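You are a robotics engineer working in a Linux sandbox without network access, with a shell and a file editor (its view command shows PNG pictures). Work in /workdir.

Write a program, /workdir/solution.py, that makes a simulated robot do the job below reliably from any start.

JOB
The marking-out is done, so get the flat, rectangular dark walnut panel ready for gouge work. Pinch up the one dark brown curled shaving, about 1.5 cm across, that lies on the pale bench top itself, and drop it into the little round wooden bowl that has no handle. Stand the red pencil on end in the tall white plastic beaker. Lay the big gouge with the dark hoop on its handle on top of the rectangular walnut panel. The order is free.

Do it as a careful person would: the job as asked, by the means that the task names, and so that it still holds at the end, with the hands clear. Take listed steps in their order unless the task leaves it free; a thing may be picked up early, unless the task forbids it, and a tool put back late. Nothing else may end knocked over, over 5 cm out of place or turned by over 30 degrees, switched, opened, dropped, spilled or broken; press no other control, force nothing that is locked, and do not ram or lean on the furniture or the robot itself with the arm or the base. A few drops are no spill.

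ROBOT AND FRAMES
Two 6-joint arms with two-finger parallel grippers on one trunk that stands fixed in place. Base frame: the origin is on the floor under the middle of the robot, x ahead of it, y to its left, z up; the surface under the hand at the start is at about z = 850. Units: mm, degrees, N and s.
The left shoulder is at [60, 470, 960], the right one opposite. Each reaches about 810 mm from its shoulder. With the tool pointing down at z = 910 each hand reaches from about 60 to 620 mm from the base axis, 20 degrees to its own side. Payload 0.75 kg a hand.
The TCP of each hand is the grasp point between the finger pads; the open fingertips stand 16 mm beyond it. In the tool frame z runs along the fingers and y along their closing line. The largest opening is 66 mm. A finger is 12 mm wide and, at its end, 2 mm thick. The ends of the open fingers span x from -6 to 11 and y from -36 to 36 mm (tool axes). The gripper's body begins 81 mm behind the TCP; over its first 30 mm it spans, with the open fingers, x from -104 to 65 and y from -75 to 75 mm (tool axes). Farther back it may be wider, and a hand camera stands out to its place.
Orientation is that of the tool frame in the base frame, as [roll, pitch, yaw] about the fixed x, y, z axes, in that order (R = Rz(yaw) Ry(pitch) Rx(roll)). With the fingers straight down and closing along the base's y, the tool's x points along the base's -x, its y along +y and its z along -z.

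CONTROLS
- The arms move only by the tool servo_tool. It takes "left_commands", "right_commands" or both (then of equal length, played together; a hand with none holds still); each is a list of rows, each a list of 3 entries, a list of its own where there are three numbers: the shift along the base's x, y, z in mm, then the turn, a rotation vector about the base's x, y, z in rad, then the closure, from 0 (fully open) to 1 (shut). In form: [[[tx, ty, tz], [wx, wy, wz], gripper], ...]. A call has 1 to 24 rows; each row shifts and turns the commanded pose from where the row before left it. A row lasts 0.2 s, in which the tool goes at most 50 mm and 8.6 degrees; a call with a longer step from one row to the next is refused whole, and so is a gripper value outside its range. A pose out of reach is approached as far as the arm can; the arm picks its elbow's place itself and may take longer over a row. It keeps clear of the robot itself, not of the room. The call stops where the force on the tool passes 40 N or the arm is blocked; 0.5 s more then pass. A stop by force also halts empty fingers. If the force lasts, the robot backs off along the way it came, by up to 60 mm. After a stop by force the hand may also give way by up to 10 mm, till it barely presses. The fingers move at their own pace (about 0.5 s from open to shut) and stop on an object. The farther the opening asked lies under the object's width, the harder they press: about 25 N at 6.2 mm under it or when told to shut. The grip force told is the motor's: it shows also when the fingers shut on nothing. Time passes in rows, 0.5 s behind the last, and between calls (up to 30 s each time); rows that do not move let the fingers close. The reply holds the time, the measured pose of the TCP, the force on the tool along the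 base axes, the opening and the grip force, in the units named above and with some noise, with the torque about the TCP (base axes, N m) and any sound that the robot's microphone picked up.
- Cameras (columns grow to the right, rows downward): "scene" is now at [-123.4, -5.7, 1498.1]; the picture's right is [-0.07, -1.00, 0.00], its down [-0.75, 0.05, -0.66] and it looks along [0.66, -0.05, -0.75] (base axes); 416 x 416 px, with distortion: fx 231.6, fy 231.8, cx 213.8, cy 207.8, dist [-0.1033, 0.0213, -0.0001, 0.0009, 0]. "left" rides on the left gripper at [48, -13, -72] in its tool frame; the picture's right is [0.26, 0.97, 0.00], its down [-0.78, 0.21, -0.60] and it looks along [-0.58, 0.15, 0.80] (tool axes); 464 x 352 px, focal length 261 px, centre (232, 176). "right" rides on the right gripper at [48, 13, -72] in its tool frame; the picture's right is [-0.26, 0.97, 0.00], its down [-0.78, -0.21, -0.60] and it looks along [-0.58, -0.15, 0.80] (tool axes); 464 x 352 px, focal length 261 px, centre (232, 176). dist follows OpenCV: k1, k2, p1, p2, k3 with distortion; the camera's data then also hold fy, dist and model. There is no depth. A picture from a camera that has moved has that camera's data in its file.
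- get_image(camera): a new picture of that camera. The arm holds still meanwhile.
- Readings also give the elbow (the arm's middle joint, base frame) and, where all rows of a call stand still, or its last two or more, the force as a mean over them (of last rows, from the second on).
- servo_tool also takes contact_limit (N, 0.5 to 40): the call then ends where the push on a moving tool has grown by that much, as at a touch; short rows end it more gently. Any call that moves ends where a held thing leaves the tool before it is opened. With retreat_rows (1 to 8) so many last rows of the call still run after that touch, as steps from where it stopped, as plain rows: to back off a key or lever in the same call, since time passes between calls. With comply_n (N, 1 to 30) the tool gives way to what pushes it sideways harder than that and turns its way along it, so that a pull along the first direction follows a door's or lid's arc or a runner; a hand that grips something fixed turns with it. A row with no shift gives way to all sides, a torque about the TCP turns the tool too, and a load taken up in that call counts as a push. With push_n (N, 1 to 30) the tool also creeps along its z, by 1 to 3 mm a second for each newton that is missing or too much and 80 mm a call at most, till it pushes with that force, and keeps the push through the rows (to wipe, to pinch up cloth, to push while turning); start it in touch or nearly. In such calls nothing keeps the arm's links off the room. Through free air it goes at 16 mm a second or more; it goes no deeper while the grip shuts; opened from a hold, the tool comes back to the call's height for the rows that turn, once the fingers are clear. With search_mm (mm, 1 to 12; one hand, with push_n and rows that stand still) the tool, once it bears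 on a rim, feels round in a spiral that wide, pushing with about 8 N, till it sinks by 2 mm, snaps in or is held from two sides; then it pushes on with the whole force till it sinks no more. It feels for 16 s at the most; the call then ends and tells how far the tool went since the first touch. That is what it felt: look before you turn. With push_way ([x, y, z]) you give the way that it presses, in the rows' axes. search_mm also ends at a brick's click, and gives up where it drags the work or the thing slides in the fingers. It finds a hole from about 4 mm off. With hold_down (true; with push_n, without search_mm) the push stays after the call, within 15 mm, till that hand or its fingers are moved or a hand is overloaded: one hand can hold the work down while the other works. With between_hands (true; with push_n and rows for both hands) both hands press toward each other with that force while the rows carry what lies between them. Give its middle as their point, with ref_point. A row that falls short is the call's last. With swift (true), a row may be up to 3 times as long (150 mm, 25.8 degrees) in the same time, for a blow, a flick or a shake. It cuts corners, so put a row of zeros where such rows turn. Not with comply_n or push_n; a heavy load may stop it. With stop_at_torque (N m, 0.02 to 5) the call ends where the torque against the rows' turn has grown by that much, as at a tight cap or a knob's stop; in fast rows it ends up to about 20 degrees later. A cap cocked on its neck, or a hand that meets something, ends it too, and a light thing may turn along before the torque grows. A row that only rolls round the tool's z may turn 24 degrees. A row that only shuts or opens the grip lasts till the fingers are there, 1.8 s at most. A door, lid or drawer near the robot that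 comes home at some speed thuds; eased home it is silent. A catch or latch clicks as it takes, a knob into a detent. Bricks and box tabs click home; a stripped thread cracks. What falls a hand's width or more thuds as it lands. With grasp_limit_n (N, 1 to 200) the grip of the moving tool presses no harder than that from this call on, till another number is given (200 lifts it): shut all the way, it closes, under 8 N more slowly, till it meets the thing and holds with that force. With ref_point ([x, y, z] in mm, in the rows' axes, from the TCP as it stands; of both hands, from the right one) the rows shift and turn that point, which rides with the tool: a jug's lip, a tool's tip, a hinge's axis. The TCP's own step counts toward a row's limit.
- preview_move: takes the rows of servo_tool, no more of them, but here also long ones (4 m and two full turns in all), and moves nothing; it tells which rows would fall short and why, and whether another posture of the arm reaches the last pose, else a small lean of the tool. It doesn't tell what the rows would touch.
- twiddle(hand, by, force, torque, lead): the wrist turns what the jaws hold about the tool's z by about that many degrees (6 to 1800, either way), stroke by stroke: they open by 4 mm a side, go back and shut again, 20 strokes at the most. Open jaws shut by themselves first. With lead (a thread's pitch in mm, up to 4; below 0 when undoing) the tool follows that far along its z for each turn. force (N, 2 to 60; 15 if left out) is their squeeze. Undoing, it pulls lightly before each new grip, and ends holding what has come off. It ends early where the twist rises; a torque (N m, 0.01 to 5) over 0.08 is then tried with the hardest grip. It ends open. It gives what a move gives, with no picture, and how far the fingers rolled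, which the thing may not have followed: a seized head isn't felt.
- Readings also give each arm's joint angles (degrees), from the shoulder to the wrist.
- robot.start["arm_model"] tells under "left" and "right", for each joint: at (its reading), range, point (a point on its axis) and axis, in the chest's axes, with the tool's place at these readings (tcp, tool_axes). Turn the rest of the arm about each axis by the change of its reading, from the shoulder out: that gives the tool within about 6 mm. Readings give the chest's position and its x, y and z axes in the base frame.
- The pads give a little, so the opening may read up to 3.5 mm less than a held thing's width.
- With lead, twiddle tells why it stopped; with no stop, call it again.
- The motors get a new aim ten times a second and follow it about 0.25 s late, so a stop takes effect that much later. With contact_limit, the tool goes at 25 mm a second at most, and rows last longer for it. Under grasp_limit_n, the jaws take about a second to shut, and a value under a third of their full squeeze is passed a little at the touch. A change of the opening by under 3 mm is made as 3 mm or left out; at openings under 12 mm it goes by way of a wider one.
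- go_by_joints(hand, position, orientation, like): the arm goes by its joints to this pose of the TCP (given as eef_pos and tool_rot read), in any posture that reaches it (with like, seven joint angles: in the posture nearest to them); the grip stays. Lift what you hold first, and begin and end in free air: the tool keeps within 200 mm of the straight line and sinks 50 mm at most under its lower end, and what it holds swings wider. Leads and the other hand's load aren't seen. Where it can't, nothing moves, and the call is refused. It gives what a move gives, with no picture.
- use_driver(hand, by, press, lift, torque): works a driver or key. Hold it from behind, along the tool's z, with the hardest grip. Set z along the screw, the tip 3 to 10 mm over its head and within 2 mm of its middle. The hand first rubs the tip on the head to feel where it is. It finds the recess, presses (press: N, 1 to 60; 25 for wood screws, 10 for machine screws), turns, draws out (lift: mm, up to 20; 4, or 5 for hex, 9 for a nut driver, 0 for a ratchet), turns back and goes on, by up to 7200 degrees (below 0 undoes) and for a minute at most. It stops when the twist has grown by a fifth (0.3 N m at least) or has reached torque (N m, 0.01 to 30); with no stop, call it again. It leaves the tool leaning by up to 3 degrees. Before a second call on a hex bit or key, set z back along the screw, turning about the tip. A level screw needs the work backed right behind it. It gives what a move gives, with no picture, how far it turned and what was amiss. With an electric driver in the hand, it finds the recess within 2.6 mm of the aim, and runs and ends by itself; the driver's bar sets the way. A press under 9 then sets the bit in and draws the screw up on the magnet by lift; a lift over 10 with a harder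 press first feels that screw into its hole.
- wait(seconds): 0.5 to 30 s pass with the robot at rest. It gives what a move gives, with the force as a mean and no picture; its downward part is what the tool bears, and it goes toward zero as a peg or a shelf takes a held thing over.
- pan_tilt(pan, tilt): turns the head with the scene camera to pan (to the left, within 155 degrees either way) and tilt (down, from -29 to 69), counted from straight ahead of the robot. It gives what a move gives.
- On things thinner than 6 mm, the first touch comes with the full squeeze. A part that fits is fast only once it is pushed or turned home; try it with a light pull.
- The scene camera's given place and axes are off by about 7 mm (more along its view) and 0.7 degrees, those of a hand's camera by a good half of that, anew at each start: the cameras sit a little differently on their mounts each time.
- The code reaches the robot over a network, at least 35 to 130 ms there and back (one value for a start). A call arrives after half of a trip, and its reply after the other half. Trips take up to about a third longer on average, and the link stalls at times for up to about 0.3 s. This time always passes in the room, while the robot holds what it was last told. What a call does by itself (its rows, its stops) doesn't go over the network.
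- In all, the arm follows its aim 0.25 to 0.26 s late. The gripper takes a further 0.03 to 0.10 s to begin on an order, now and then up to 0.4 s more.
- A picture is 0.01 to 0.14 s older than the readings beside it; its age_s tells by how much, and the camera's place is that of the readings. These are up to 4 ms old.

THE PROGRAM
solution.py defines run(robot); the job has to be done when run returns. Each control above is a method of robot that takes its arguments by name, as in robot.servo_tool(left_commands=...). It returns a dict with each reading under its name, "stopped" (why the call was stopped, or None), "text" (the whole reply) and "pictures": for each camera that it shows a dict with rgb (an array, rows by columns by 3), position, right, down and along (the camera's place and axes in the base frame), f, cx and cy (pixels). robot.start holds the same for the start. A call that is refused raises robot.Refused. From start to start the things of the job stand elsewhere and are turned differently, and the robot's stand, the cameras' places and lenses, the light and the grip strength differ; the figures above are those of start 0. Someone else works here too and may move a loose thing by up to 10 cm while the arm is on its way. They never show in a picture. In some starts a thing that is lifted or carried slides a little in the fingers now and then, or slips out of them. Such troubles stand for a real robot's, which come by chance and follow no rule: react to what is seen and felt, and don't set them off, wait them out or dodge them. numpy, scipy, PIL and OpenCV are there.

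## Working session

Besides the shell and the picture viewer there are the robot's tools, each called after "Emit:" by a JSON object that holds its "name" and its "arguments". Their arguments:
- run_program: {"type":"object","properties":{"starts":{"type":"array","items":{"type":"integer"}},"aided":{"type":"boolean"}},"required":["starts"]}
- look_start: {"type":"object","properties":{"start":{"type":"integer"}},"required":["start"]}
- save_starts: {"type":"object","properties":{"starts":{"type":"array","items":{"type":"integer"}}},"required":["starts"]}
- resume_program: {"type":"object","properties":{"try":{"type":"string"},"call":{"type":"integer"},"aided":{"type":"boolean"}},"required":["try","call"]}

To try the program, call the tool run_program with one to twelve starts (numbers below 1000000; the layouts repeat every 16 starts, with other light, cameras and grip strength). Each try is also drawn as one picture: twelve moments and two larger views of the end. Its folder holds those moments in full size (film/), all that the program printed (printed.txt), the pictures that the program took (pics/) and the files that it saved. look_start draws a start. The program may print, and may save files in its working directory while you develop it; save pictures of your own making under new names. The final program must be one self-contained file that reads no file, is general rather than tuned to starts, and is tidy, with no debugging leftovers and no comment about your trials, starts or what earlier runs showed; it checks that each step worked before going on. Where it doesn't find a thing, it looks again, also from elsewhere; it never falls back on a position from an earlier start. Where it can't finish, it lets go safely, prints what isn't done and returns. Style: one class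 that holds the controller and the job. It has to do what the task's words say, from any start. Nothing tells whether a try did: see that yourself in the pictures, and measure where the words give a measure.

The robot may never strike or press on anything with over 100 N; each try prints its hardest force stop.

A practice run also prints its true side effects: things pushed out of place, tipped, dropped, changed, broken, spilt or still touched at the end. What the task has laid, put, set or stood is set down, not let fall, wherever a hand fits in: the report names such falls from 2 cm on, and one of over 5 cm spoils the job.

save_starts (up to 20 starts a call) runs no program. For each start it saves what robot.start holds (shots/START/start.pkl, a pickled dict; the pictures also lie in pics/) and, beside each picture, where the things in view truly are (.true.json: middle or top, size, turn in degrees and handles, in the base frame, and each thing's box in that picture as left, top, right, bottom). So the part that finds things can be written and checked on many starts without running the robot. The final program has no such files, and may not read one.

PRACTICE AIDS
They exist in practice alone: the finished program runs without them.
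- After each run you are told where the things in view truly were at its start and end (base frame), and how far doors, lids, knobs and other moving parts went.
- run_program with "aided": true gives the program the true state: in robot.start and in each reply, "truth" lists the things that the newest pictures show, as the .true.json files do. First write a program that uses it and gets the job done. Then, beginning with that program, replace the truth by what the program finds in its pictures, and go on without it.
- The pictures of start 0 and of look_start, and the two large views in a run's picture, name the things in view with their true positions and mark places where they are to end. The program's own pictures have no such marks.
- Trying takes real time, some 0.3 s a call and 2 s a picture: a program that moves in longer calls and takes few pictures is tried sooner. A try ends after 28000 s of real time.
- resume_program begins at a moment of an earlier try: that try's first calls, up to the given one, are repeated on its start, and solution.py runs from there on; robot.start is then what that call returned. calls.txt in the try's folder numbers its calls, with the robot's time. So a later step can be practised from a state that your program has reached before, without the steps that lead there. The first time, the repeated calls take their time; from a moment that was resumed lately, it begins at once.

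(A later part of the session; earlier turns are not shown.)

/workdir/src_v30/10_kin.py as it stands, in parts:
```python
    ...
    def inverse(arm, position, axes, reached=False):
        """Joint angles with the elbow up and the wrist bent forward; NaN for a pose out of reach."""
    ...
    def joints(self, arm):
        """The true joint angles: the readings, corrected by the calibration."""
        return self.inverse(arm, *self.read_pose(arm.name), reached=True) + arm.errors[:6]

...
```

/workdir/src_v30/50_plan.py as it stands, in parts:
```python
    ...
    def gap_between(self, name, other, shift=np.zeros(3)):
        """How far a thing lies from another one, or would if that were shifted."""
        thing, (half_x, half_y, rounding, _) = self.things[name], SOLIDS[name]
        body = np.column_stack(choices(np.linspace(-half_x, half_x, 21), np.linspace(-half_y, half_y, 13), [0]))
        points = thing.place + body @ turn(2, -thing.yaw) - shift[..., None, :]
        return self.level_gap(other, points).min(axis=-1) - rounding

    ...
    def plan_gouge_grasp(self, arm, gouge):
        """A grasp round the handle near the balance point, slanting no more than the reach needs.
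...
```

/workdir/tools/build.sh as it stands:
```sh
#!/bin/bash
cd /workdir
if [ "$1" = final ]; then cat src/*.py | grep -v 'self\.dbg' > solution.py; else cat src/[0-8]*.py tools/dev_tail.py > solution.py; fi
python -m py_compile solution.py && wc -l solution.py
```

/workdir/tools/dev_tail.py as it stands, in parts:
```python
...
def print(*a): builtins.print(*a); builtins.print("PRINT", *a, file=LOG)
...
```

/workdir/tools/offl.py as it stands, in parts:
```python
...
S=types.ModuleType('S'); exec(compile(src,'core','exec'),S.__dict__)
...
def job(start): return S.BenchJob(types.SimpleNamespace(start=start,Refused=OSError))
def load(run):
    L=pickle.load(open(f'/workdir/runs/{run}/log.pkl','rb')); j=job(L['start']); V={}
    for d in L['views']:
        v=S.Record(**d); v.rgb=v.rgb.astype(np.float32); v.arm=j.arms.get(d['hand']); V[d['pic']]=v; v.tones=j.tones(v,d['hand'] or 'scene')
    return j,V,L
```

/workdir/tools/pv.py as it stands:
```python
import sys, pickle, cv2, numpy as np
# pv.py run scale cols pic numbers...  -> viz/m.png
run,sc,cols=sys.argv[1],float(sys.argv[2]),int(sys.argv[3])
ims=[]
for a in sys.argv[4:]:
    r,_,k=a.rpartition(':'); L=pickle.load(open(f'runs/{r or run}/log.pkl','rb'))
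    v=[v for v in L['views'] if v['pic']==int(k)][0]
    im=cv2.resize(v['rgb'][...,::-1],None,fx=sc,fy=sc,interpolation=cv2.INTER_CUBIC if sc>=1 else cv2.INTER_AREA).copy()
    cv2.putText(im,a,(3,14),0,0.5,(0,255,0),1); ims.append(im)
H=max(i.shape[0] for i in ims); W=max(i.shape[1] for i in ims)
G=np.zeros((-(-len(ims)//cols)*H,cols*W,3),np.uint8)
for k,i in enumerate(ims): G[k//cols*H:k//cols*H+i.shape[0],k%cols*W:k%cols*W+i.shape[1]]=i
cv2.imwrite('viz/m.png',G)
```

```bash
cd /workdir; cat src/20_cam.py src/30_cal.py src/40_see.py; cat tools/dev_tail.py; cat tools/sum.py
```

```text
    # ------------------------------------------------------------------ cameras

    def make_view(self, picture, arm=None):
        """A picture with its camera; a hand's picture also has the joints as they were read."""
        view = Record(
            rgb=picture["rgb"].astype(np.float32), arm=arm, position=np.array(picture["position"]),
            axes=np.column_stack([picture[k] for k in ("right", "down", "along")]),
            focal=np.array([picture["f"], picture.get("fy", picture["f"])]),
            centre=np.array([picture["cx"], picture["cy"]]) - 0.5,
            dist=np.array(picture.get("dist", np.zeros(5)), float),
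            free=np.ones(picture["rgb"].shape[:2], np.uint8))
        if arm:
            axes = view.axes @ arm.lens_axes.T
            view.joints = self.inverse(arm, view.position - axes @ arm.lens, axes, reached=True)
            view.opening = self.reading[arm.name + "_width"]
            self.correct_view(view)
        view.tones = self.tones(view, arm.name if arm else "scene")
        return view

    def hand_view(self, arm):
        view = self.make_view(self.robot.get_image(camera=arm.name)["pictures"][arm.name], arm)
        if arm.tips is not None and view.opening > WIDEST - 3:
            self.learn_from(view)
        return view

    def scene_view(self):
        """A picture from the head, with the arms and a carried gouge masked out."""
        view = self.make_view(self.robot.get_image(camera="scene")["pictures"]["scene"])
        for arm in self.arms.values():
            bulky = arm.load if arm.load and arm.load.name == "gouge" else None
            centres, radii = self.balls(arm, self.joints(arm), arm.opening, bulky)
            local = (centres - self.scene_shift - view.position) @ view.axes
            for pixel, size in zip(self.to_pixels(view, local), (radii + 14) * view.focal[0] / local[:, 2]):
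                cv2.circle(view.free, pixel.round().astype(int), max(int(size), 1), 0, -1)
        return view

    @staticmethod
    def mount(arm, errors):
        """The hand camera's place and axes in the tool frame."""
        return arm.lens + errors[6:9], Rotation.from_rotvec(errors[9:]).as_matrix() @ arm.lens_axes

    def camera_pose(self, arm, joints, errors):
        position, axes = self.forward(arm, joints + errors[:6])[:2]
        lens, lens_axes = self.mount(arm, errors)
        return position + axes @ lens, axes @ lens_axes

    def correct_view(self, view):
        """Gives a hand's view its calibrated place, and masks out the fingers."""
        arm = view.arm
        view.position, view.axes = self.camera_pose(arm, view.joints, arm.errors)
        lens, lens_axes = self.mount(arm, arm.errors)
        covered = np.zeros_like(view.free)
        for outline in self.finger_outlines(view.opening, 60):
            if view.opening < WIDEST - 10:       # the fingers' roots then stand in the view
                outline = np.vstack([outline, outline[1] + [0, 70, 0], outline[1] - [0, 70, 0]])
            pixels = self.to_pixels(view, (outline - lens) @ lens_axes)
            cv2.fillConvexPoly(covered, cv2.convexHull(pixels.round().astype(np.int32)), 1)
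        view.free = 1 - cv2.dilate(covered, np.ones((9, 9), np.uint8))

    @staticmethod
    def finger_outlines(opening, length):
        """Four points along each finger's outline, round its tip, in the tool frame."""
        back = TIP + [TIP_HALF_WIDTH, opening / 2, 0]
        front = TIP + [-TIP_HALF_WIDTH, opening / 2, 0]
        outline = np.array([back + FINGER_BACK * length, back, front, front + FINGER_FRONT * length])
        return np.array([outline, outline * [1, -1, 1]])

    @staticmethod
    def to_pixels(view, points):
        """Pixels of points in the camera's own frame; what lies behind it goes far outside."""
        x, y = np.moveaxis(points[..., :2] / np.maximum(points[..., 2:], 1e-3), -1, 0)
        k1, k2, p1, p2, k3 = view.dist
        r2 = np.minimum(x * x + y * y, 3.0)
        gain = 1 + r2 * (k1 + r2 * (k2 + r2 * k3))
        bent = np.stack([x * gain + 2 * p1 * x * y + p2 * (r2 + 2 * x * x),
                         y * gain + 2 * p2 * x * y + p1 * (r2 + 2 * y * y)], axis=-1)
        return np.clip(bent * view.focal + view.centre, -1e4, 1e4)

    def sample(self, view, image, points):
        """An image's values at these points, and which of the points the view shows."""
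        pixels = self.to_pixels(view, (points - view.position) @ view.axes)
        where = [pixels[..., 1], pixels[..., 0]]
        return (map_coordinates(image, where, order=1),
                map_coordinates(view.free, where, order=0) > 0)

    def plan_view(self, view, image, centre, half, step):
        """An image redrawn as a map of the level plane through centre: rows along y, columns x."""
        x, y = np.meshgrid(*[np.arange(-h, h + step / 2, step) for h in np.broadcast_to(half, 2)])
        points = centre + np.dstack([x, y, 0 * x])
        local = (points - view.position) @ view.axes
        pixels = self.to_pixels(view, local).astype(np.float32)
        shown = cv2.remap(view.free, pixels, None, cv2.INTER_NEAREST) > 0
        shown &= view.position[2] - centre[2] > 0.35 * np.linalg.norm(local, axis=-1)
        if shown.any():
            image = blur(image, max(0.3, 0.35 * step * view.focal[0] / np.median(local[shown, 2])))
        drawn = cv2.remap(image, pixels, None, cv2.INTER_LINEAR, borderMode=cv2.BORDER_REPLICATE)
        return drawn, shown, points

    def bench_samples(self, view, tones):
        """The tones of the light pixels where the bench should be."""
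        drawn, shown, _ = self.plan_view(view, tones, np.array([420, 0, BENCH]), (170, 600), 5)
        seen = drawn[shown] if shown.sum() > 30 else tones[view.free > 0]
        return seen[seen[:, 0] > np.percentile(seen[:, 0], 80) - 0.4]

    def bench_hue(self, view, camera, logs, clipped):
        """The bench's hue as this camera has shown it so far. The robot's own dark grey, low in the
        picture, tells the colour cast well enough to sort the bench from other light things."""
        low = blur(view.rgb[2 * len(view.rgb) // 3:], 3).reshape(-1, 3)
        grey = low[low.sum(axis=1) <= np.percentile(low.sum(axis=1), 40)]
        expected = np.median(-np.diff(np.log(grey + 4)), axis=0) + BENCH_HUE
        bench = self.bench_samples(view, np.dstack([logs.mean(axis=2), -np.diff(logs), clipped.max(axis=2)]))
        usable = (bench[:, 3] < 0.1) & (abs((bench[:, 1:3] - expected).sum(axis=1)) < 0.15)
        self.hues[camera].append(np.median(bench[usable, 1:3], axis=0) if usable.mean() > 0.03 else expected)
        return np.median(self.hues[camera], axis=0)

    def tones(self, view, camera):
        """Lightness, redness and yellowness as log ratios to the bare bench.
        An over-exposed channel is filled in from the others."""
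        rgb = blur(view.rgb, 0.6)
        logs, clipped = np.log(rgb + 4), ramp(rgb, 240, 252)
        red, yellow = self.bench_hue(view, camera, logs, clipped)
        levels = logs - np.float32([red + yellow, yellow, 0])
        trusted = np.minimum((levels + clipped).min(axis=2), levels.max(axis=2))
        levels += clipped * np.maximum(trusted[..., None] - levels, 0)
        tones = np.dstack([levels.mean(axis=2), -np.diff(levels)])
        tones[..., 0] -= np.median(self.bench_samples(view, tones)[:, 0])
        return tones

    # ------------------------------------------------------------------ calibration

    def find_fingertips(self, arm, views):
        """Fits the open fingers' outline to the pictures, which tells how the camera sits."""
        view = views[0]
        light = blur(np.max([v.rgb.mean(axis=2) for v in views], axis=0), 0.8)
        light = ramp(light, 40, np.percentile(light, 70))
        outlines = self.finger_outlines(WIDEST, 18)
        share = np.linspace(0.1, 0.9, 12)[:, None, None, None]
        points = outlines[:, :-1] + share * np.diff(outlines, axis=1)

        def pixels(tool_points, shift):
            return self.to_pixels(view, (tool_points - arm.lens - shift) @ arm.lens_axes)

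        corners = pixels(outlines, 0)
        outward = np.diff(corners, axis=1)[..., ::-1] * [1, -1]
        outward /= np.linalg.norm(outward, axis=-1, keepdims=True)
        inward = corners.mean(axis=1, keepdims=True) - corners[:, 1:]
        outward *= -np.sign((outward * inward).sum(axis=-1, keepdims=True))

        def mismatch(shift, gap):
            edge = pixels(points, shift)
            inside, outside = [map_coordinates(light, (edge + s * outward).T[::-1], order=1)
                               for s in (-gap, gap)]
            return (inside - outside).mean()

        shift = min(product(np.arange(-10.0, 11, 2), repeat=3), key=lambda s: mismatch(np.array(s), 4))
        for gap in (3, 1):
            simplex = np.vstack([shift, shift + np.eye(3)])
            shift = minimize(mismatch, shift, args=(gap,), method="Nelder-Mead",
                             options={"initial_simplex": simplex, "xatol": 0.05}).x
        arm.tips = pixels(outlines[:, 1:3], shift)
        arm.errors[6:9] = shift

    def grain(self, view, centre):
        """The bench's fine pattern as a map, and where the map is bare bench."""
        drawn, shown, points = self.plan_view(view, view.tones, centre, 230, 1.0)
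        soft = blur(drawn, 2)
        bare = shown & (soft[..., 0] > -0.6) & (abs(soft[..., 1]) < 0.1) & (abs(soft[..., 2]) < 0.13)
        bare &= np.linalg.norm(points - view.position, axis=-1) < 480
        bare = cv2.erode(bare.astype(np.uint8), np.ones((7, 7), np.uint8))
        light = drawn[..., 0] * bare
        fine, coarse = [blur(light, s) / (blur(bare, s) + 1e-3) for s in (0.9, 3.5)]
        return np.clip(fine - coarse, -0.06, 0.06) * bare, bare, points

    def tie_views(self, new, old, search):
        """Pairs of rays, each in its camera's frame, that meet on the same mark on the bench."""
        centre = self.aim_point(new)
        grain, bare, points = self.grain(new, centre)
        other, other_bare, _ = self.grain(old, centre)
        half, rim = 18, 18 + search
        usable = cv2.blur((bare & other_bare).astype(np.float32), (2 * half + 1,) * 2) > 0.9
        usable[:rim] = usable[-rim:] = usable[:, :rim] = usable[:, -rim:] = False
        marks = cv2.goodFeaturesToTrack(grain, 60, 0.02, 16, mask=usable.astype(np.uint8), blockSize=9)
        pairs = []
        for col, row in [] if marks is None else marks[:, 0].astype(int):
            fit = cv2.matchTemplate(other[row - rim:row + rim + 1, col - rim:col + rim + 1],
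                                    grain[row - half:row + half + 1, col - half:col + half + 1],
                                    cv2.TM_CCOEFF_NORMED)
            _, best, _, (i, j) = cv2.minMaxLoc(fit)
            if best < 0.5 or not (0 < i < 2 * search and 0 < j < 2 * search):
                continue
            fraction = [(c - a) / (2 * (2 * b - a - c) + 1e-9)
                        for a, b, c in (fit[j, i - 1:i + 2], fit[j - 1:j + 2, i])]
            if cv2.circle(fit, (i, j), 5, 0, -1).max() < best - 0.08:
                shift = np.append(np.array([i, j]) + fraction - search, 0)
                pairs.append([points[row, col], points[row, col] + shift])
        if len(pairs) >= 4:
            here, there = np.swapaxes(pairs, 0, 1)
            new.arm.ties.append([(v.joints, (p - v.position) @ v.axes) for v, p in ((new, here), (old, there))])

    @staticmethod
    def aim_point(view):
        """The place on the bench that a hand's view shows best."""
        ray = view.axes @ [0, -0.25, 1]
        return view.position + ray * (view.position[2] - BENCH) / max(-ray[2], 0.4)

    def fit_errors(self, arm):
        """Finds the joints' and the camera mount's errors with which all the pictures agree."""
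        spread = np.r_[np.multiply([0.01, 0.7, 0.7, 2.5, 2.5, 2.5], DEG), [3.0] * 3, [0.4 * DEG] * 3]
        corners = self.finger_outlines(WIDEST, 1)[:, 1:3]

        def on_bench(joints, rays, errors):
            position, axes = self.camera_pose(arm, joints, errors)
            rays = rays @ axes.T
            return position[:2] + rays[:, :2] * (BENCH - position[2]) / rays[:, 2:]

        def misfit(scaled):
            errors = scaled * spread
            lens, lens_axes = self.mount(arm, errors)
            tips = self.to_pixels(arm.views[0], (corners - lens) @ lens_axes) - arm.tips
            gaps = [(on_bench(*a, errors) - on_bench(*b, errors)).ravel() for a, b in arm.ties]
            return np.concatenate([np.tile(scaled / 3, 9), np.tile(tips.ravel(), 4)] + gaps)

        scaled = np.clip(arm.errors / spread, -4.9, 4.9)
        for loss in ("soft_l1", "cauchy"):
            scaled = least_squares(misfit, scaled, bounds=(-5, 5), loss=loss, f_scale=1.5, max_nfev=25).x
        arm.errors = scaled * spread
        for view in arm.views:
            self.correct_view(view)

    def learn_from(self, view, search=14):
        """Adds a view with open fingers to its arm's calibration."""
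        arm = view.arm
        centre = self.aim_point(view)
        for old in sorted(arm.views, key=lambda v: np.linalg.norm(self.aim_point(v) - centre))[:3]:
            self.tie_views(view, old, search)
        arm.views.append(view)
        del arm.views[4:-16], arm.ties[6:-30]
        self.fit_errors(arm)

    # ------------------------------------------------------------------ finding things

    def colours(self, view):
        """How well each pixel fits each of the things' colours, from 0 to 1."""
        light, red, yellow = np.moveaxis(view.tones, -1, 0)
        cool = -(red + yellow)
        size = int(12 * view.focal[0] / np.linalg.norm(self.aim_point(view) - view.position)) * 2 + 3
        narrow = cv2.morphologyEx(red, cv2.MORPH_TOPHAT, np.ones((size, size), np.uint8))
        bluish = ramp(cool, 0.14, 0.26) * ramp(light, -0.8, -0.5)
        glaring = ramp(blur(view.rgb, 0.6).min(axis=2), 233, 247)
        return {
            "walnut": ramp(red, 0.06, 0.13) * ramp(light, -0.15, -0.35) * ramp(yellow, 0.25, 0.15),
            "amber": ramp(yellow, 0.1, 0.27) * ramp(red, 0.05, 0.15),
            "steel": ramp(cool - 0.1 * light, 0.0, 0.12) * ramp(light, -0.2, -0.45),
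            "red": ramp(np.minimum(narrow, red + 0.04 - yellow), 0.02, 0.1) * ramp(light, -1.7, -1.4),
            "dark": ramp(light, -0.6, -1.05),
            "hollow": ramp(light, -0.5, -0.85) * ramp(red, 0.01, 0.06) * ramp(yellow, 0.2, 0.14),
            "bluish": bluish,
            "white": np.maximum(bluish, glaring / 2)}

    def match(self, view, colours, patches, centre, reach, yaws, step):
        """Slides and turns a pattern over a view; gives the best fit, place and yaw, and the share seen."""
        size = int(max(np.hypot(abs(x) + a, abs(y) + b) + r for _, _, x, y, a, b, r in patches) / step) + 1
        half = (np.ceil(np.asarray(reach) / step) + size) * step
        maps = {}
        for name in {patch[0] for patch in patches}:
            drawn, shown, points = self.plan_view(view, colours[name.split()[-1]], centre, half, step)
            maps[name] = (-2 * drawn if name.startswith("not") else 2 * drawn - 1) * shown
        inner = np.s_[size:-size, size:-size]
        grid = np.dstack(np.meshgrid(*[np.arange(-size, size + 1) * step] * 2))
        best = None
        for yaw in yaws:
            u, v = np.moveaxis(grid @ turn(2, yaw)[:2, :2], -1, 0)
            kernels = dict.fromkeys(maps, 0)
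            for name, weight, x, y, half_x, half_y, rounding in patches:
                edge = corner_distance(abs(u - x) - half_x, abs(v - y) - half_y) - rounding
                kernels[name] += weight * ramp(edge, step / 2, -step / 2).astype(np.float32)
            body = sum(kernel for name, kernel in kernels.items() if not name.startswith("not"))
            fit = sum(cv2.filter2D(maps[name], -1, kernels[name]) for name in maps)[inner] / body.sum()
            row, col = np.unravel_index(fit.argmax(), fit.shape)
            if best is None or fit[row, col] > best.fit:
                seen = (shown[row:row + 2 * size + 1, col:col + 2 * size + 1] * body).sum() / body.sum()
                best = Record(fit=fit[row, col], place=points[inner][row, col], yaw=yaw, seen=seen)
        return best

    def locate(self, view, name, near=None, reach=130, floor=BENCH, least_seen=0.6):
        """Where a view shows a thing (its place on the floor it stands on, and its yaw), or None."""
        height, angles, patches = LOOKS[name]
        colours = self.colours(view)
        centre, reach = (WORK_CENTRE, WORK_HALF) if near is None else (near[:2], reach)
        found = self.match(view, colours, patches, np.append(centre, floor + height), reach,
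                           np.multiply(angles, DEG), 3.0)
        yaws = found.yaw + (np.linspace(-4, 4, 11) * DEG if len(angles) > 1 else np.zeros(1))
        found = self.match(view, colours, patches, found.place, 7, yaws, 1.0)
        found.place[2] = floor
        self.dbg_found = found
        return found if found.seen > least_seen and found.fit > LEAST_FIT[name] * found.seen else None

    def locate_shavings(self, view):
        """Small, longish, dark brown things on the bench, each with how much it is like the shaving.
        It stands out as darker than the bench round it or, in another thing's shade, as redder."""
        tones, shown, points = self.plan_view(view, view.tones, self.aim_point(view) + 2 * UP, 210, 0.7)
        light, red, yellow = np.moveaxis(tones, -1, 0)
        ground = cv2.medianBlur(np.uint8(ramp(light, -2, 0.55) * 255), 25) / 100 - 2
        redder = 4.5 * cv2.morphologyEx(np.float32(red), cv2.MORPH_TOPHAT, disc(13)) * ramp(light, -0.3, -0.6)
        bench = shown & (ground > -0.95) & (abs(red + yellow) < 0.2)
        from_panel = self.level_gap("panel", points) if "panel" in self.things else np.inf
        found = (self.streaks(ground - light, bench, 10, red, shown, points)
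                 + self.streaks(redder * (from_panel > 1.5), bench | (from_panel < 7), 5.5, red, shown, points))
        return sorted(found, key=lambda thing: -thing.fit)

    def streaks(self, contrast, plain, widest, red, shown, points):
        """The shaving-like marks that stand out alone in a map's plain parts."""
        found, rim = [], 11
        bare = plain & (abs(contrast) < 0.27)
        count, labels, stats, _ = cv2.connectedComponentsWithStats(np.uint8((contrast > 0.27) & shown))
        for label in range(1, count):
            left, top, width, height, area = stats[label]
            if not 20 < area < 450 or min(left, top) < rim:
                continue
            window = np.s_[top - rim:top + height + rim, left - rim:left + width + rim]
            blob = labels[window] == label
            away = cv2.distanceTransform(np.uint8(~blob), cv2.DIST_L2, 3)
            alone = bare[window][(away > 3) & (away < rim)].mean()
            strength = np.percentile(contrast[window][blob], 85)
            core = blob & (contrast[window] > strength / 2)
            spots = points[window][core]
            spread, directions = np.linalg.eigh(np.cov(spots[:, :2].T))
            width, length = np.sqrt(12 * abs(spread))
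            redness = np.median(red[window][core]) - np.median(red[window][away > 3])
            fit = (ramp(alone, 0.75, 0.98) ** 2 * ramp(strength, 0.25, 0.5) * ramp(width, widest, widest / 2)
                   * ramp(redness, 0, 0.05) * ramp(redness, 0.35, 0.2) * ramp(length, 5, 11) * ramp(length, 26, 20)
                   * ramp(self.gaps(spots.mean(axis=0), ("shaving",)), -12, 4))
            if fit > 0.15 and shown[window][away < 4].all() and spots[:, 0].max() < CLUTTER_FRONT + 20:
                found.append(Record(place=np.append(spots.mean(axis=0)[:2], BENCH),
                                    yaw=np.arctan2(*directions[::-1, 1]), fit=fit))
                self.dbg_note = found[-1].mode = int(widest < 9); found[-1].info = np.array([alone, strength, width, length, redness])
        return found

    def shows_shaving_in_bowl(self, view):
        """Whether a thin streak that is redder and less yellow than the wood lies in the bowl."""
        step, centre = 0.4, self.things["bowl"].place + SOLIDS["bowl"][3] * UP
        tones, shown, points = self.plan_view(view, view.tones, centre, 32, step)
        inside = shown & (np.linalg.norm(points - centre, axis=-1) < 23)
        hue = blur(tones[..., 1] - tones[..., 2], 1.5)
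        streak = cv2.morphologyEx(np.where(inside, hue, hue.max()), cv2.MORPH_TOPHAT, disc(15)) * inside
        streak *= np.minimum(np.exp(tones[..., 0] - np.percentile(tones[inside, 0], 75)), 1)
        _, labels = cv2.connectedComponents(np.uint8(streak > 0.045))
        self.dbg("  streak %.2f" % (np.bincount(labels.ravel(), (streak * (labels > 0)).ravel()).max() * step ** 2))
        return np.bincount(labels.ravel(), (streak * (labels > 0)).ravel()).max() * step ** 2 > 0.6

    def shows_pencil_in_beaker(self, view):
        """Whether something red shows within the beaker's rim."""
        centre = self.things["beaker"].place + SOLIDS["beaker"][3] * UP
        tones, shown, points = self.plan_view(view, view.tones, centre, 44, 1.0)
        inside = shown & (np.linalg.norm(points - centre, axis=-1) < 41)
        redness = tones[..., 1] - np.median(tones[inside, 1])
        self.dbg("  beaker red %s" % [int((inside & (redness > t) & (tones[..., 0] < -0.25)).sum()) for t in (0.1, 0.15, 0.2, 0.3, 0.4)])
        return (inside & (redness > 0.2) & (tones[..., 0] < -0.25)).sum() > 25

    def locate_held_pencil(self, view, arm):
        """The held pencil's balls, swung round the pinch to where the head's view shows them."""
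        foot, top = self.pencil_ends(arm.load)
        way = (foot - top) / np.linalg.norm(foot - top)
        pinch = top + way * ((TIP - top) @ way)
        swing, aside = choices(np.arange(-70, 71, 1.5) * DEG, np.arange(-20, 21, 2))
        ways = turn(1, swing) @ way
        starts = pinch + aside[:, None] * np.cross(ways, [0, 1, 0])
        points = starts[:, None] + np.linspace(25, 115, 24)[:, None] * ways[:, None]
        position, axes = self.pose(arm)
        offset = self.offsets.get("beaker", self.scene_shift)
        red, shown = self.sample(view, self.colours(view)["red"], position - offset + points @ axes.T)
        fit = ((red - 0.4) * shown).mean(axis=1) / 0.6 - abs(swing) / 5
        self.dbg("  held pencil fit %.2f swing %.1f aside %.0f" % (fit.max(), swing[fit.argmax()] / DEG, aside[fit.argmax()]))
        spin = turn(1, swing[fit.argmax()] if fit.max() > 0.2 else 0)
        return pinch + (arm.load.balls[:, :3] - pinch) @ spin.T


import pickle, time, traceback, re, builtins
LOG = open("log.txt", "w")
def print(*a): builtins.print(*a); builtins.print("PRINT", *a, file=LOG)
np.set_printoptions(precision=1, suppress=True, linewidth=220)
class Spy:
    def __init__(s, robot): s.r = robot; s.n = 0; s.truth = {}; s.pics = 0; s.calls = []
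    def __getattr__(s, k):
        a = getattr(s.r, k)
        if k in ("start", "Refused"): return a
        def f(**kw):
            r = a(**kw); s.n += 1
            if k == "get_image": s.pics += 1
            else: s.calls.append((s.n, k, kw, {q: v for q, v in r.items() if q not in ("pictures", "truth")}))
            if r.get("stopped"): LOG.write("   STOP %s\n" % {q: v for q, v in r.items() if "force" in q or "width" in q or "pos" in q})
            for t in r.get("truth") or []: s.truth[t["name"]] = t
            return r
        return f
TRUE = {'panel': 'walnut panel', 'gouge': 'hooped carving gouge', 'pencil': 'pencil', 'bowl': 'small wooden bowl', 'beaker': 'white plastic beaker', 'shaving': 'curled shaving'}
class Dev(BenchJob):
    saved = []
    def dbg(s, text):
        text = re.sub(r"np\.float\d+|namespace|array", "", text); text = re.sub(r"(\.\d\d)\d+", r"\1", text)
        LOG.write("[%d p%d t%.0f] %s\n" % (s.robot.n, s.robot.pics, s.reading["time_s"], text)); LOG.flush()
    def keep(s, v):
        d = dict(vars(v)); a = d.pop("arm"); d.pop("tones"); d["rgb"] = d["rgb"].astype(np.uint8); d["hand"] = a and a.name
        d["things"] = {k: dict(vars(t)) for k, t in s.things.items()}; d["truth"] = dict(s.robot.truth); d["n"] = s.robot.n; d["pic"] = s.robot.pics
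        d["arms"] = {k: dict(errors=a.errors.copy(), pose=s.pose(a), opening=a.opening, load=a.load and dict(vars(a.load)), cal=a.tips is not None) for k, a in s.arms.items()}
        d["shift"] = s.scene_shift.copy(); d["offsets"] = dict(s.offsets)
        s.saved.append(d); return v
    def hand_view(s, arm): return s.keep(super().hand_view(arm))
    def scene_view(s): return s.keep(super().scene_view())
    def sight(s, arm, name, *a, **k):
        r = super().sight(arm, name, *a, **k); t = s.robot.truth.get(TRUE[name])
        if r and t: s.dbg("      vs truth %s %s %.1f z %s" % (name, s.things[name].place[:2] - t["centre"][:2], wrap(s.things[name].yaw - t["yaw"] * DEG, np.pi) / DEG, t["foot_top_z"]))
        return r
def run(robot):
    spy = Spy(robot)
    if robot.start["time_s"] > 1:
        spy.start = pickle.loads(OLD_START)
    job = Dev(spy); job.reading = robot.start
    try: job.run()
    except Exception: print(traceback.format_exc())
    finally:
        print("calls", job.robot.n, "pics", job.robot.pics, "time", job.reading["time_s"], "cpu %.0f" % time.process_time())
        pickle.dump(dict(views=job.saved, start=spy.start, calls=job.robot.calls), open("log.pkl", "wb"))
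import sys,glob,re
for d in sorted(glob.glob('runs/%s_*'%sys.argv[1]),key=lambda d:int(d.split('start')[1])):
    L=open(d+'/log.txt').read().splitlines(); o=[]
    for l in L:
        m=re.match(r'\[(\d+) p(\d+) t(\d+)\] *(.*)',l); t=m.group(4) if m else l; p='p'+m.group(2) if m else ''
        if t.startswith('=='): o.append('|'+t.split()[1].split('_')[1][:4]+t.split()[2])
        elif t.startswith('gripped'): o.append('w'+t.split()[3]+'z'+t.split('off')[1].split(']')[0].split()[-1])
        elif t.startswith('nudge'): o.append('NUDGE-'+t.split()[1]+'@'+p)
        elif t.startswith('grasp cost'): o.append('c'+t.split()[2]+''.join(x[:2] for x in re.findall(r"'(\w+)'",t)))
        elif t.startswith('streak'): 
            x='s'+t.split()[1]
            if o[-1]!=x: o.append(x)
        elif t.startswith('held pencil'): o.append('held(%s,%s,%s)'%tuple(t.split()[3::2]))
        elif t.startswith('beaker red'): o.append('red'+t.split()[4].strip(','))
        elif t.startswith('NEW PLACE') and m.group(2)!='1': o.append('NEW-'+t.split()[2]+'@'+p)
        elif "'NOT'" in t: o.append('NOT-'+t.split()[1]+'@'+p)
        elif t.startswith('PRINT'): o.append('<'+re.sub(r'A step failed: |stopped in row \d+ |; the commanded.*|pics .*','',t[6:])[:70]+'>')
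        elif 'Error' in t: o.append(t)
    print(d[5:],' '.join(o)[:700])
```

```bash
cd /workdir; ls runs | tail -20; grep -v 'shift miss\|  step \|  head' runs/037_start214/log.txt | cut -c1-170 | head -70
```

```text
029_start9
030_start4
030_start9
031_start4
031_start9
032_start4
032_start9
033_start4
034_start102
034_start105
034_start107
034_start97
035_start105
036_start104
036_start105
036_start213
036_start4
036_start96
036_start99
037_start214
[4 p1 t267]   NEW PLACE panel
[4 p1 t267]   NEW PLACE bowl
[4 p1 t267]   NEW PLACE beaker
[4 p1 t267] == put_shaving_in_bowl 0
[12 p5 t286]   cal left target [400. 376. 850.] ties 6 errors [-0.  -0.3  0.3 -1.9  0.5  0.4  9.4 -5.1 -3.7]
[14 p6 t290]   hand bowl (fit=(0.90), place=([548., 308., 850.]), yaw=(0.0), seen=(1.0))
[17 p7 t299]   hand shaving False
[19 p8 t301]   hand shaving False
[21 p9 t305]   hand shaving False
[23 p10 t309]   hand shaving False
[25 p11 t312]   hand shaving False
[27 p12 t316]   hand shaving False
[29 p13 t319]   hand shaving False
[31 p14 t322]   hand shaving False
[41 p18 t346]   cal right target [ 400. -376.  850.] ties 6 errors [-0.   0.4 -0.5 -4.8 -0.7 -3.1  8.9  1.4  2.1]
[44 p19 t353]   hand shaving False
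[47 p20 t357]   hand shaving False
[51 p21 t363]   hand shaving False
[53 p22 t366]   hand shaving False
[55 p23 t369]   hand shaving False
[57 p24 t372]   hand shaving False
[60 p25 t380]   hand shaving False
[63 p26 t385]   hand shaving False
[65 p27 t389]   hand shaving False
[67 p28 t392]   hand shaving False
[69 p29 t395]   hand shaving False
[71 p30 t399]   hand shaving False
[73 p31 t403]   hand shaving False
[75 p32 t406]   hand shaving False
[80 p33 t419]   hand shaving False
[83 p34 t426]   hand shaving False
[87 p35 t434]   hand shaving False
[90 p36 t438]   hand shaving False
[93 p37 t444]   hand shaving False
[95 p38 t447]   hand shaving False
[98 p39 t456]   hand shaving False
[100 p40 t459]   hand shaving False
[102 p41 t463]   hand shaving False
[104 p42 t467]   hand shaving False
[106 p43 t470]   hand shaving False
[108 p44 t474]   hand shaving False
[110 p45 t478]   hand shaving False
[112 p46 t481]   hand shaving False
[116 p47 t494]   hand shaving False
[119 p48 t499]   hand shaving False
[123 p49 t506]   hand shaving False
[126 p50 t511]   hand shaving False
[128 p51 t515]   hand shaving False
[130 p52 t518]   hand shaving False
PRINT A step failed: the shaving is not to be found
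[136 p53 t526] == stand_pencil_in_beaker 0
[139 p54 t536]   hand beaker (fit=(0.59), place=([ 451., -160.,  850.]), yaw=(0.0), seen=(1.0))
[139 p54 t536]   beaker red [272, 222, 182, 132, 92]
[139 p54 t536] == lay_gouge_on_panel 0
[144 p56 t552]   hand gouge ('NOT', (fit=(2.90e-16), place=([376.9, 359.8, 850. ]), yaw=(1.22), seen=(0.0)))
[146 p57 t555]   hand gouge ('NOT', (fit=(2.63e-16), place=([376.4, 398.4, 850. ]), yaw=(1.59), seen=(0.0)))
[148 p58 t560]   hand gouge ('NOT', (fit=(0.27), place=([504.7,  88.8, 850. ]), yaw=(1.20), seen=(0.49)))
[150 p59 t564]   hand gouge ('NOT', (fit=(0.18), place=([225.6, 262.7, 850. ]), yaw=(4.68), seen=(0.23)))
[152 p60 t567]   hand gouge ('NOT', (fit=(0.00), place=([220. , 504.1, 850. ]), yaw=(1.53), seen=(0.01)))
[154 p61 t572]   hand gouge ('NOT', (fit=(0.11), place=([233.5, 192.9, 850. ]), yaw=(4.57), seen=(0.15)))
[156 p62 t575]   hand gouge (fit=(0.66), place=([508.2,  90.7, 850. ]), yaw=(1.19), seen=(0.91))
[159 p63 t583]   hand panel (fit=(0.88), place=([421.,  99., 850.]), yaw=(1.16), seen=(0.95))
[161 p64 t586]   hand gouge (fit=(0.81), place=([504.2,  89.7, 850. ]), yaw=(1.17), seen=(1.0))
[169 p66 t611]   hand panel (fit=(0.76), place=([438.,  84., 850.]), yaw=(1.12), seen=(0.85))
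[169 p66 t611]   grasp cost 18.8 near ['panel']
[173 p68 t621]   hand gouge (fit=(0.69), place=([528.2,  86.7, 850. ]), yaw=(1.13), seen=(0.87))
[175 p69 t625]   hand gouge (fit=(0.68), place=([527.2,  79.7, 850. ]), yaw=(1.16), seen=(0.99))
[175 p69 t625]   grasp cost inf near ['panel']
PRINT A step failed: the right hand cannot take the gouge
[182 p70 t639] == lay_gouge_on_panel 1
```

```bash
cd /workdir; grep -v 'shift miss\|  step \|  head' runs/037_start214/log.txt | cut -c1-230 | tail -n +70 | head -90; ls runs/037_start214
```

```text
[182 p70 t639] == lay_gouge_on_panel 1
[185 p71 t649]   hand panel (fit=(0.82), place=([422., 100., 850.]), yaw=(1.15), seen=(0.92))
[187 p72 t652]   hand gouge (fit=(0.82), place=([504.2,  89.7, 850. ]), yaw=(1.17), seen=(1.0))
[194 p74 t677]   hand panel (fit=(0.76), place=([437.,  83., 850.]), yaw=(1.12), seen=(0.85))
[194 p74 t677]   grasp cost 18.8 near ['panel']
[198 p76 t687]   hand gouge (fit=(0.64), place=([528.2,  87.7, 850. ]), yaw=(1.15), seen=(0.84))
[200 p77 t691]   hand gouge (fit=(0.69), place=([527.2,  79.7, 850. ]), yaw=(1.16), seen=(0.99))
[200 p77 t691]   grasp cost inf near ['panel']
PRINT A step failed: the right hand cannot take the gouge
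[208 p78 t705] == lay_gouge_on_panel 2
[211 p79 t716]   hand panel (fit=(0.82), place=([422., 100., 850.]), yaw=(1.15), seen=(0.92))
[213 p80 t718]   hand gouge (fit=(0.81), place=([504.2,  89.7, 850. ]), yaw=(1.17), seen=(1.0))
[221 p82 t744]   hand panel (fit=(0.77), place=([439.,  87., 850.]), yaw=(1.12), seen=(0.86))
[221 p82 t744]   grasp cost 18.7 near ['panel']
[225 p84 t755]   hand gouge (fit=(0.61), place=([529.2,  88.7, 850. ]), yaw=(1.13), seen=(0.82))
[227 p85 t759]   hand gouge (fit=(0.69), place=([527.2,  79.7, 850. ]), yaw=(1.16), seen=(0.98))
[227 p85 t759]   grasp cost inf near ['panel']
PRINT A step failed: the right hand cannot take the gouge
[235 p86 t774] == lay_gouge_on_panel 3
[238 p87 t784]   hand panel (fit=(0.82), place=([422., 100., 850.]), yaw=(1.13), seen=(0.92))
[240 p88 t787]   hand gouge (fit=(0.81), place=([505.2,  90.7, 850. ]), yaw=(1.17), seen=(1.0))
[248 p90 t813]   hand panel (fit=(0.77), place=([438.,  86., 850.]), yaw=(1.12), seen=(0.87))
[248 p90 t813]   grasp cost 18.9 near ['panel']
[252 p92 t823]   hand gouge (fit=(0.67), place=([528.2,  87.7, 850. ]), yaw=(1.15), seen=(0.86))
[254 p93 t827]   hand gouge (fit=(0.68), place=([527.2,  79.7, 850. ]), yaw=(1.16), seen=(1.0))
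[254 p93 t827]   grasp cost 20.3 near ['panel']
[257 p95 t831]   hand gouge (fit=(0.68), place=([527.2,  87.7, 850. ]), yaw=(1.15), seen=(0.87))
[267 p95 t844]   eased 0.1 F [-11.7, -11.5, 2.2] xy [-1.1  2. ]
[268 p95 t845]   gripped gouge width 25.7 force 21.1 off [-1.2  1.8  0.5] F [-5.2, -4.7, 2.2]
   STOP {'left_eef_pos': [275.6, 493.1, 1165.3], 'left_wrist_force': [0.5, 1.0, 0.7], 'left_width': 65.9, 'left_finger_force': 0.0, 'right_eef_pos': [491.0, 28.6, 929.6], 'right_wrist_force': [-4.7, -3.1, -1.5], 'right_width': 0.0
PRINT A step failed: stopped in row 7 (right hand): the held thing left the tool; the commanded pose is now the measured one
[279 p96 t864] == lay_gouge_on_panel 4
[282 p97 t874]   hand panel (fit=(0.81), place=([420., 102., 850.]), yaw=(1.12), seen=(0.92))
[284 p98 t877]   hand gouge (fit=(0.78), place=([501.9,  88.8, 850. ]), yaw=(1.19), seen=(0.99))
[285 p99 t877]   NEW PLACE gouge
[292 p100 t905]   hand panel (fit=(0.76), place=([435.,  88., 850.]), yaw=(1.11), seen=(0.86))
[292 p100 t905]   grasp cost 19.2 near ['panel']
[296 p102 t915]   hand gouge (fit=(0.66), place=([524.9,  85.8, 850. ]), yaw=(1.15), seen=(0.86))
[298 p103 t919]   hand gouge (fit=(0.65), place=([523.9,  78.8, 850. ]), yaw=(1.16), seen=(1.0))
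[298 p103 t919]   grasp cost 13.1 near ['panel']
[301 p105 t922]   hand gouge (fit=(0.61), place=([525.9,  86.8, 850. ]), yaw=(1.15), seen=(0.81))
[310 p105 t935]   eased 0.2 F [-18.4, -19.1, 4.9] xy [-0.9 -2.3]
[311 p105 t936]   gripped gouge width 25.4 force 21.2 off [-4.4  0.1  8. ] F [-20.4, -20.2, 6.3]
   STOP {'left_eef_pos': [277.2, 493.7, 1165.2], 'left_wrist_force': [-2.9, -0.8, -5.4], 'left_width': 65.9, 'left_finger_force': 0.0, 'right_eef_pos': [486.5, 34.2, 906.9], 'right_wrist_force': [15.0, 12.1, 3.4], 'right_width': 0
PRINT A step failed: stopped in row 6 (right hand): the held thing left the tool; the commanded pose is now the measured one
[322 p106 t955] == lay_gouge_on_panel 5
[325 p107 t965]   hand panel (fit=(0.82), place=([415., 105., 850.]), yaw=(1.11), seen=(0.91))
[327 p108 t969]   hand gouge (fit=(0.80), place=([496.4,  93. , 850. ]), yaw=(1.13), seen=(0.99))
[335 p110 t996]   hand panel (fit=(0.78), place=([430.,  91., 850.]), yaw=(1.07), seen=(0.87))
[335 p110 t996]   grasp cost 16.8 near ['panel']
[339 p112 t1007]   hand gouge (fit=(0.38), place=([523.4,  92. , 850. ]), yaw=(1.08), seen=(0.71))
[342 p113 t1015]   hand gouge (fit=(0.71), place=([518.4,  81. , 850. ]), yaw=(1.11), seen=(0.98))
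[342 p113 t1015]   grasp cost 18.4 near ['panel']
[345 p115 t1019]   hand gouge (fit=(0.58), place=([521.4,  89. , 850. ]), yaw=(1.07), seen=(0.79))
[358 p115 t1037]   eased -0.1 F [-19.4, -17.1, -0.4] xy [ 1.  -0.9]
[359 p115 t1039]   gripped gouge width 27.3 force 21.0 off [ 0.1 -0.7 -0.9] F [6.3, 4.4, 6.6]
   STOP {'left_eef_pos': [275.7, 494.5, 1164.9], 'left_wrist_force': [0.8, -0.2, 0.5], 'left_width': 65.9, 'left_finger_force': 0.0, 'right_eef_pos': [481.2, 32.2, 941.2], 'right_wrist_force': [-19.5, -16.6, -6.5], 'right_width': 
PRINT A step failed: stopped in row 4 (right hand): the force on the tool passed its limit at 40 N (the readings are from after the stop); the commanded pose is now the measured one
   STOP {'left_eef_pos': [275.8, 494.6, 1164.9], 'left_wrist_force': [-2.8, -1.1, -4.5], 'left_mean force': [-1.48, -0.37, -1.47], 'left_width': 65.9, 'left_finger_force': 0.1, 'right_eef_pos': [481.1, 31.5, 945.5], 'right_wrist_f
PRINT Backing off failed: stopped in row 2 (right hand): the force on the tool passed its limit at 40 N (the readings are from after the stop); the commanded pose is now the measured one
[375 p115 t1057]   eased -0.1 F [-14.0, -11.7, -0.2] xy [-0.1  0.6]
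[385 p116 t1075] == lay_gouge_on_panel 6
[390 p117 t1091]   hand panel (fit=(0.84), place=([426.,  92., 850.]), yaw=(1.06), seen=(0.94))
[392 p118 t1094]   hand gouge (fit=(0.70), place=([512.4,  74. , 850. ]), yaw=(1.07), seen=(0.85))
[392 p118 t1094] == put_shaving_in_bowl 0
   STOP {'left_eef_pos': [280.1, 499.6, 1158.3], 'left_wrist_force': [-2.4, -0.8, -4.4], 'left_width': 65.9, 'left_finger_force': 0.0, 'right_eef_pos': [485.9, 26.4, 1007.9], 'right_wrist_force': [-22.4, -24.1, -8.3], 'right_width
PRINT A step failed: stopped in row 4 (right hand): the force on the tool passed its limit at 40 N (the readings are from after the stop); the commanded pose is now the measured one
   STOP {'left_eef_pos': [280.1, 499.6, 1158.6], 'left_wrist_force': [-2.9, -2.3, -2.9], 'left_width': 65.9, 'left_finger_force': 0.0, 'right_eef_pos': [486.6, 20.8, 1012.6], 'right_wrist_force': [-24.4, -26.5, -10.4], 'right_widt
PRINT Backing off failed: stopped in row 4 (right hand): the force on the tool passed its limit at 40 N (the readings are from after the stop); the commanded pose is now the measured one
   STOP {'left_eef_pos': [280.2, 499.7, 1158.7], 'left_wrist_force': [-2.5, 0.4, -2.9], 'left_width': 65.9, 'left_finger_force': 0.1, 'right_eef_pos': [485.4, 16.8, 1011.6], 'right_wrist_force': [-15.3, -16.9, -4.3], 'right_width'
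PRINT Backing off failed: stopped in row 3 (right hand): the force on the tool passed its limit at 40 N (the readings are from after the stop); the commanded pose is now the measured one
   STOP {'left_eef_pos': [280.2, 499.7, 1158.8], 'left_wrist_force': [-1.4, 0.8, -1.8], 'left_width': 65.9, 'left_finger_force': 0.1, 'right_eef_pos': [484.5, 11.5, 1014.3], 'right_wrist_force': [-24.6, -26.6, -11.2], 'right_width
PRINT Backing off failed: stopped in row 3 (right hand): the force on the tool passed its limit at 40 N (the readings are from after the stop); the commanded pose is now the measured one
[404 p118 t1110] == put_shaving_in_bowl 1
   STOP {'left_eef_pos': [280.2, 499.7, 1158.9], 'left_wrist_force': [-1.0, -1.1, -1.0], 'left_width': 65.9, 'left_finger_force': 0.0, 'right_eef_pos': [482.8, 7.7, 1018.4], 'right_wrist_force': [-10.8, -12.9, -2.7], 'right_width'
PRINT A step failed: stopped in row 3 (right hand): the force on the tool passed its limit at 40 N (the readings are from after the stop); the commanded pose is now the measured one
[413 p119 t1126] == put_shaving_in_bowl 2
[416 p120 t1136]   hand bowl (fit=(0.90), place=([548., 308., 850.]), yaw=(0.0), seen=(1.0))
[419 p121 t1145]   hand shaving False
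[421 p122 t1148]   hand shaving False
[423 p123 t1152]   hand shaving False
[425 p124 t1156]   hand shaving False
[427 p125 t1160]   hand shaving False
[429 p126 t1164]   hand shaving False
[431 p127 t1167]   hand shaving False
[433 p128 t1170]   hand shaving False
[437 p129 t1183]   hand shaving False
[440 p130 t1187]   hand shaving False
[444 p131 t1194]   hand shaving False
[446 p132 t1198]   hand shaving False
calls.txt
film
film.png
log.pkl
log.txt
pics
printed.txt
solution.py
```

```bash
cd /workdir; cat tools/offl.py; cat tools/resume.sh; ls tools
```

```text
import sys, glob, pickle, time, types, numpy as np, cv2
np.set_printoptions(precision=1,suppress=True,linewidth=200)
src=''.join(open(f).read() for f in sorted(glob.glob('/workdir/src/[0-8]*.py')))
S=types.ModuleType('S'); exec(compile(src,'core','exec'),S.__dict__)
S.BenchJob.dbg=lambda s,t:None
def job(start): return S.BenchJob(types.SimpleNamespace(start=start,Refused=OSError))
def load(run):
    L=pickle.load(open(f'/workdir/runs/{run}/log.pkl','rb')); j=job(L['start']); V={}
    for d in L['views']:
        v=S.Record(**d); v.rgb=v.rgb.astype(np.float32); v.arm=j.arms.get(d['hand']); V[d['pic']]=v; v.tones=j.tones(v,d['hand'] or 'scene')
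    return j,V,L
#!/bin/bash
# resume.sh run : dev build with that try's start embedded
cd /workdir; tools/build.sh
python - $1 <<'PY'
import pickle,sys,zlib,base64
st=pickle.load(open('runs/%s/log.pkl'%sys.argv[1],'rb'))['start']
for p in st['pictures'].values(): p['rgb']=p['rgb']*0
open('solution.py','a').write('\nimport zlib,base64\nOLD_START=zlib.decompress(base64.b64decode(%r))\n'%base64.b64encode(zlib.compress(pickle.dumps(st))))
PY
build.sh
cal1.py
cal2.py
cal3.py
dev_tail.py
exp_grip.py
exp_pinch.py
exp_pinch2.py
exp_rake.py
exp_tight.py
fing.py
fing2.py
fric.py
grid.py
gview.py
kin.py
lags.py
lay.py
mkexp.sh
mont.py
offl.py
pp.py
probe_base.py
pv.py
resume.sh
s_pinch.py
sum.py
t_anchor.py
t_anchor2.py
t_bowl.py
t_bowl_view.py
t_cal.py
t_cast.py
t_cramp.py
t_expo.py
t_gain.py
t_geo.py
t_gview.py
t_held.py
t_hue.py
t_hue2.py
t_inbowl.py
t_inside.py
t_pinch.py
t_plan.py
t_scene.py
t_shav.py
t_shv2.py
t_shv3.py
t_shv4.py
t_streak.py
t_streak2.py
t_tone.py
```

```bash
cd /workdir; cat > tools/t_bend.py <<'E'
import sys,glob,pickle
sys.path.insert(0,'tools')
from offl import *
rows=[]
for d in sorted(glob.glob('runs/02[346]_*')+glob.glob('runs/037_*')):
    L=pickle.load(open(d+'/log.pkl','rb')); j=job(L['start'])
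    for n,k,kw,r in L['calls']:
        if k!='servo_tool': continue
        name='left' if 'left_commands' in kw else 'right'
        j.reading=r; a=j.arms[name]; q=j.joints(a)
        rows.append(((q[2]-a.kink)/S.DEG,np.linalg.norm(r[name+'_wrist_force']),bool(r['stopped'] and 'force' in r['stopped']),d[5:8]=='037'))
rows=np.array(rows)
for lo,hi in [(0,16),(16,20),(20,24),(24,28),(28,32),(32,36),(36,45),(45,60),(60,180)]:
    m=(rows[:,0]>=lo)&(rows[:,0]<hi)
    if m.any(): print(lo,hi,m.sum(),'non037',(m&(rows[:,3]==0)).sum(),'F50/90/max',np.percentile(rows[m,1],[50,90,100]),'stops',rows[m,2].sum())
E
python tools/t_bend.py
cat > tools/t_g214.py <<'E'
import sys
sys.path.insert(0,'tools')
from offl import *
j,V,L=load('037_start214')
v=V[64]
j.things={k:S.Record(**t) for k,t in v.things.items()}
j.things['gouge']=S.Record(place=np.array([504.2,89.7,850]),yaw=1.17,by_hand='left')
for k,a in j.arms.items(): a.errors=v.arms[k]['errors']
print({k:(t.place,t.yaw) for k,t in j.things.items()})
print('gap',j.gap_between('gouge','panel'))
for k,a in j.arms.items():
    p=j.plan_gouge_grasp(a,j.things['gouge']); print(k,p.cost,p.position,p.axes[:,2].round(2)*100, j.inverse(a,p.position,p.axes)/S.DEG, a.kink/S.DEG)
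E
python tools/t_g214.py
```

```text
0 16 4 non037 0 F50/90/max [ 9.6 13.8 15.1] stops 0.0
16 20 8 non037 0 F50/90/max [27.3 37.1 37.5] stops 2.0
20 24 19 non037 4 F50/90/max [16.5 34.3 37.9] stops 5.0
24 28 28 non037 15 F50/90/max [22.2 34.2 36.9] stops 1.0
28 32 62 non037 8 F50/90/max [14.8 31.2 36.5] stops 2.0
32 36 73 non037 35 F50/90/max [23.5 34.3 36.9] stops 0.0
36 45 418 non037 357 F50/90/max [16.4 27.6 34.5] stops 0.0
45 60 1157 non037 1082 F50/90/max [14.4 24.  31.8] stops 0.0
60 180 3122 non037 2946 F50/90/max [ 8.7 17.8 31.8] stops 2.0
{'panel': (array([421.,  99., 850.]), np.float64(1.1658799403322122)), 'bowl': (array([548., 308., 850.]), np.float64(0.0)), 'beaker': (array([ 451., -160.,  850.]), np.float64(0.0)), 'gouge': (array([504.2,  89.7, 850. ]), 1.17)}
gap -0.15268337557623113
left inf [472.1  64.5 898.2] [ 60.  51. -61.] [ 60.1  59.5  38.3 -51.1  93.5 141.9] 11.217914501594032
right 17.944560296486884 [483.5  23.5 882.5] [ -8.  58. -81.] [ 40.8  55.8  40.7  32.2  65.9 -29.7] 11.226114739661643
```

```bash
cd /workdir; ls runs/037_start214/pics | sed -n '60,70p'; python tools/pv.py 037_start214 1.5 2 63 64 65 66; echo ok
```

```text
242_left.png
244_left.json
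244_left.png
246_left.json
246_left.png
252_right.json
252_right.png
255_right.json
255_right.png
259_right.json
259_right.png
ok
```

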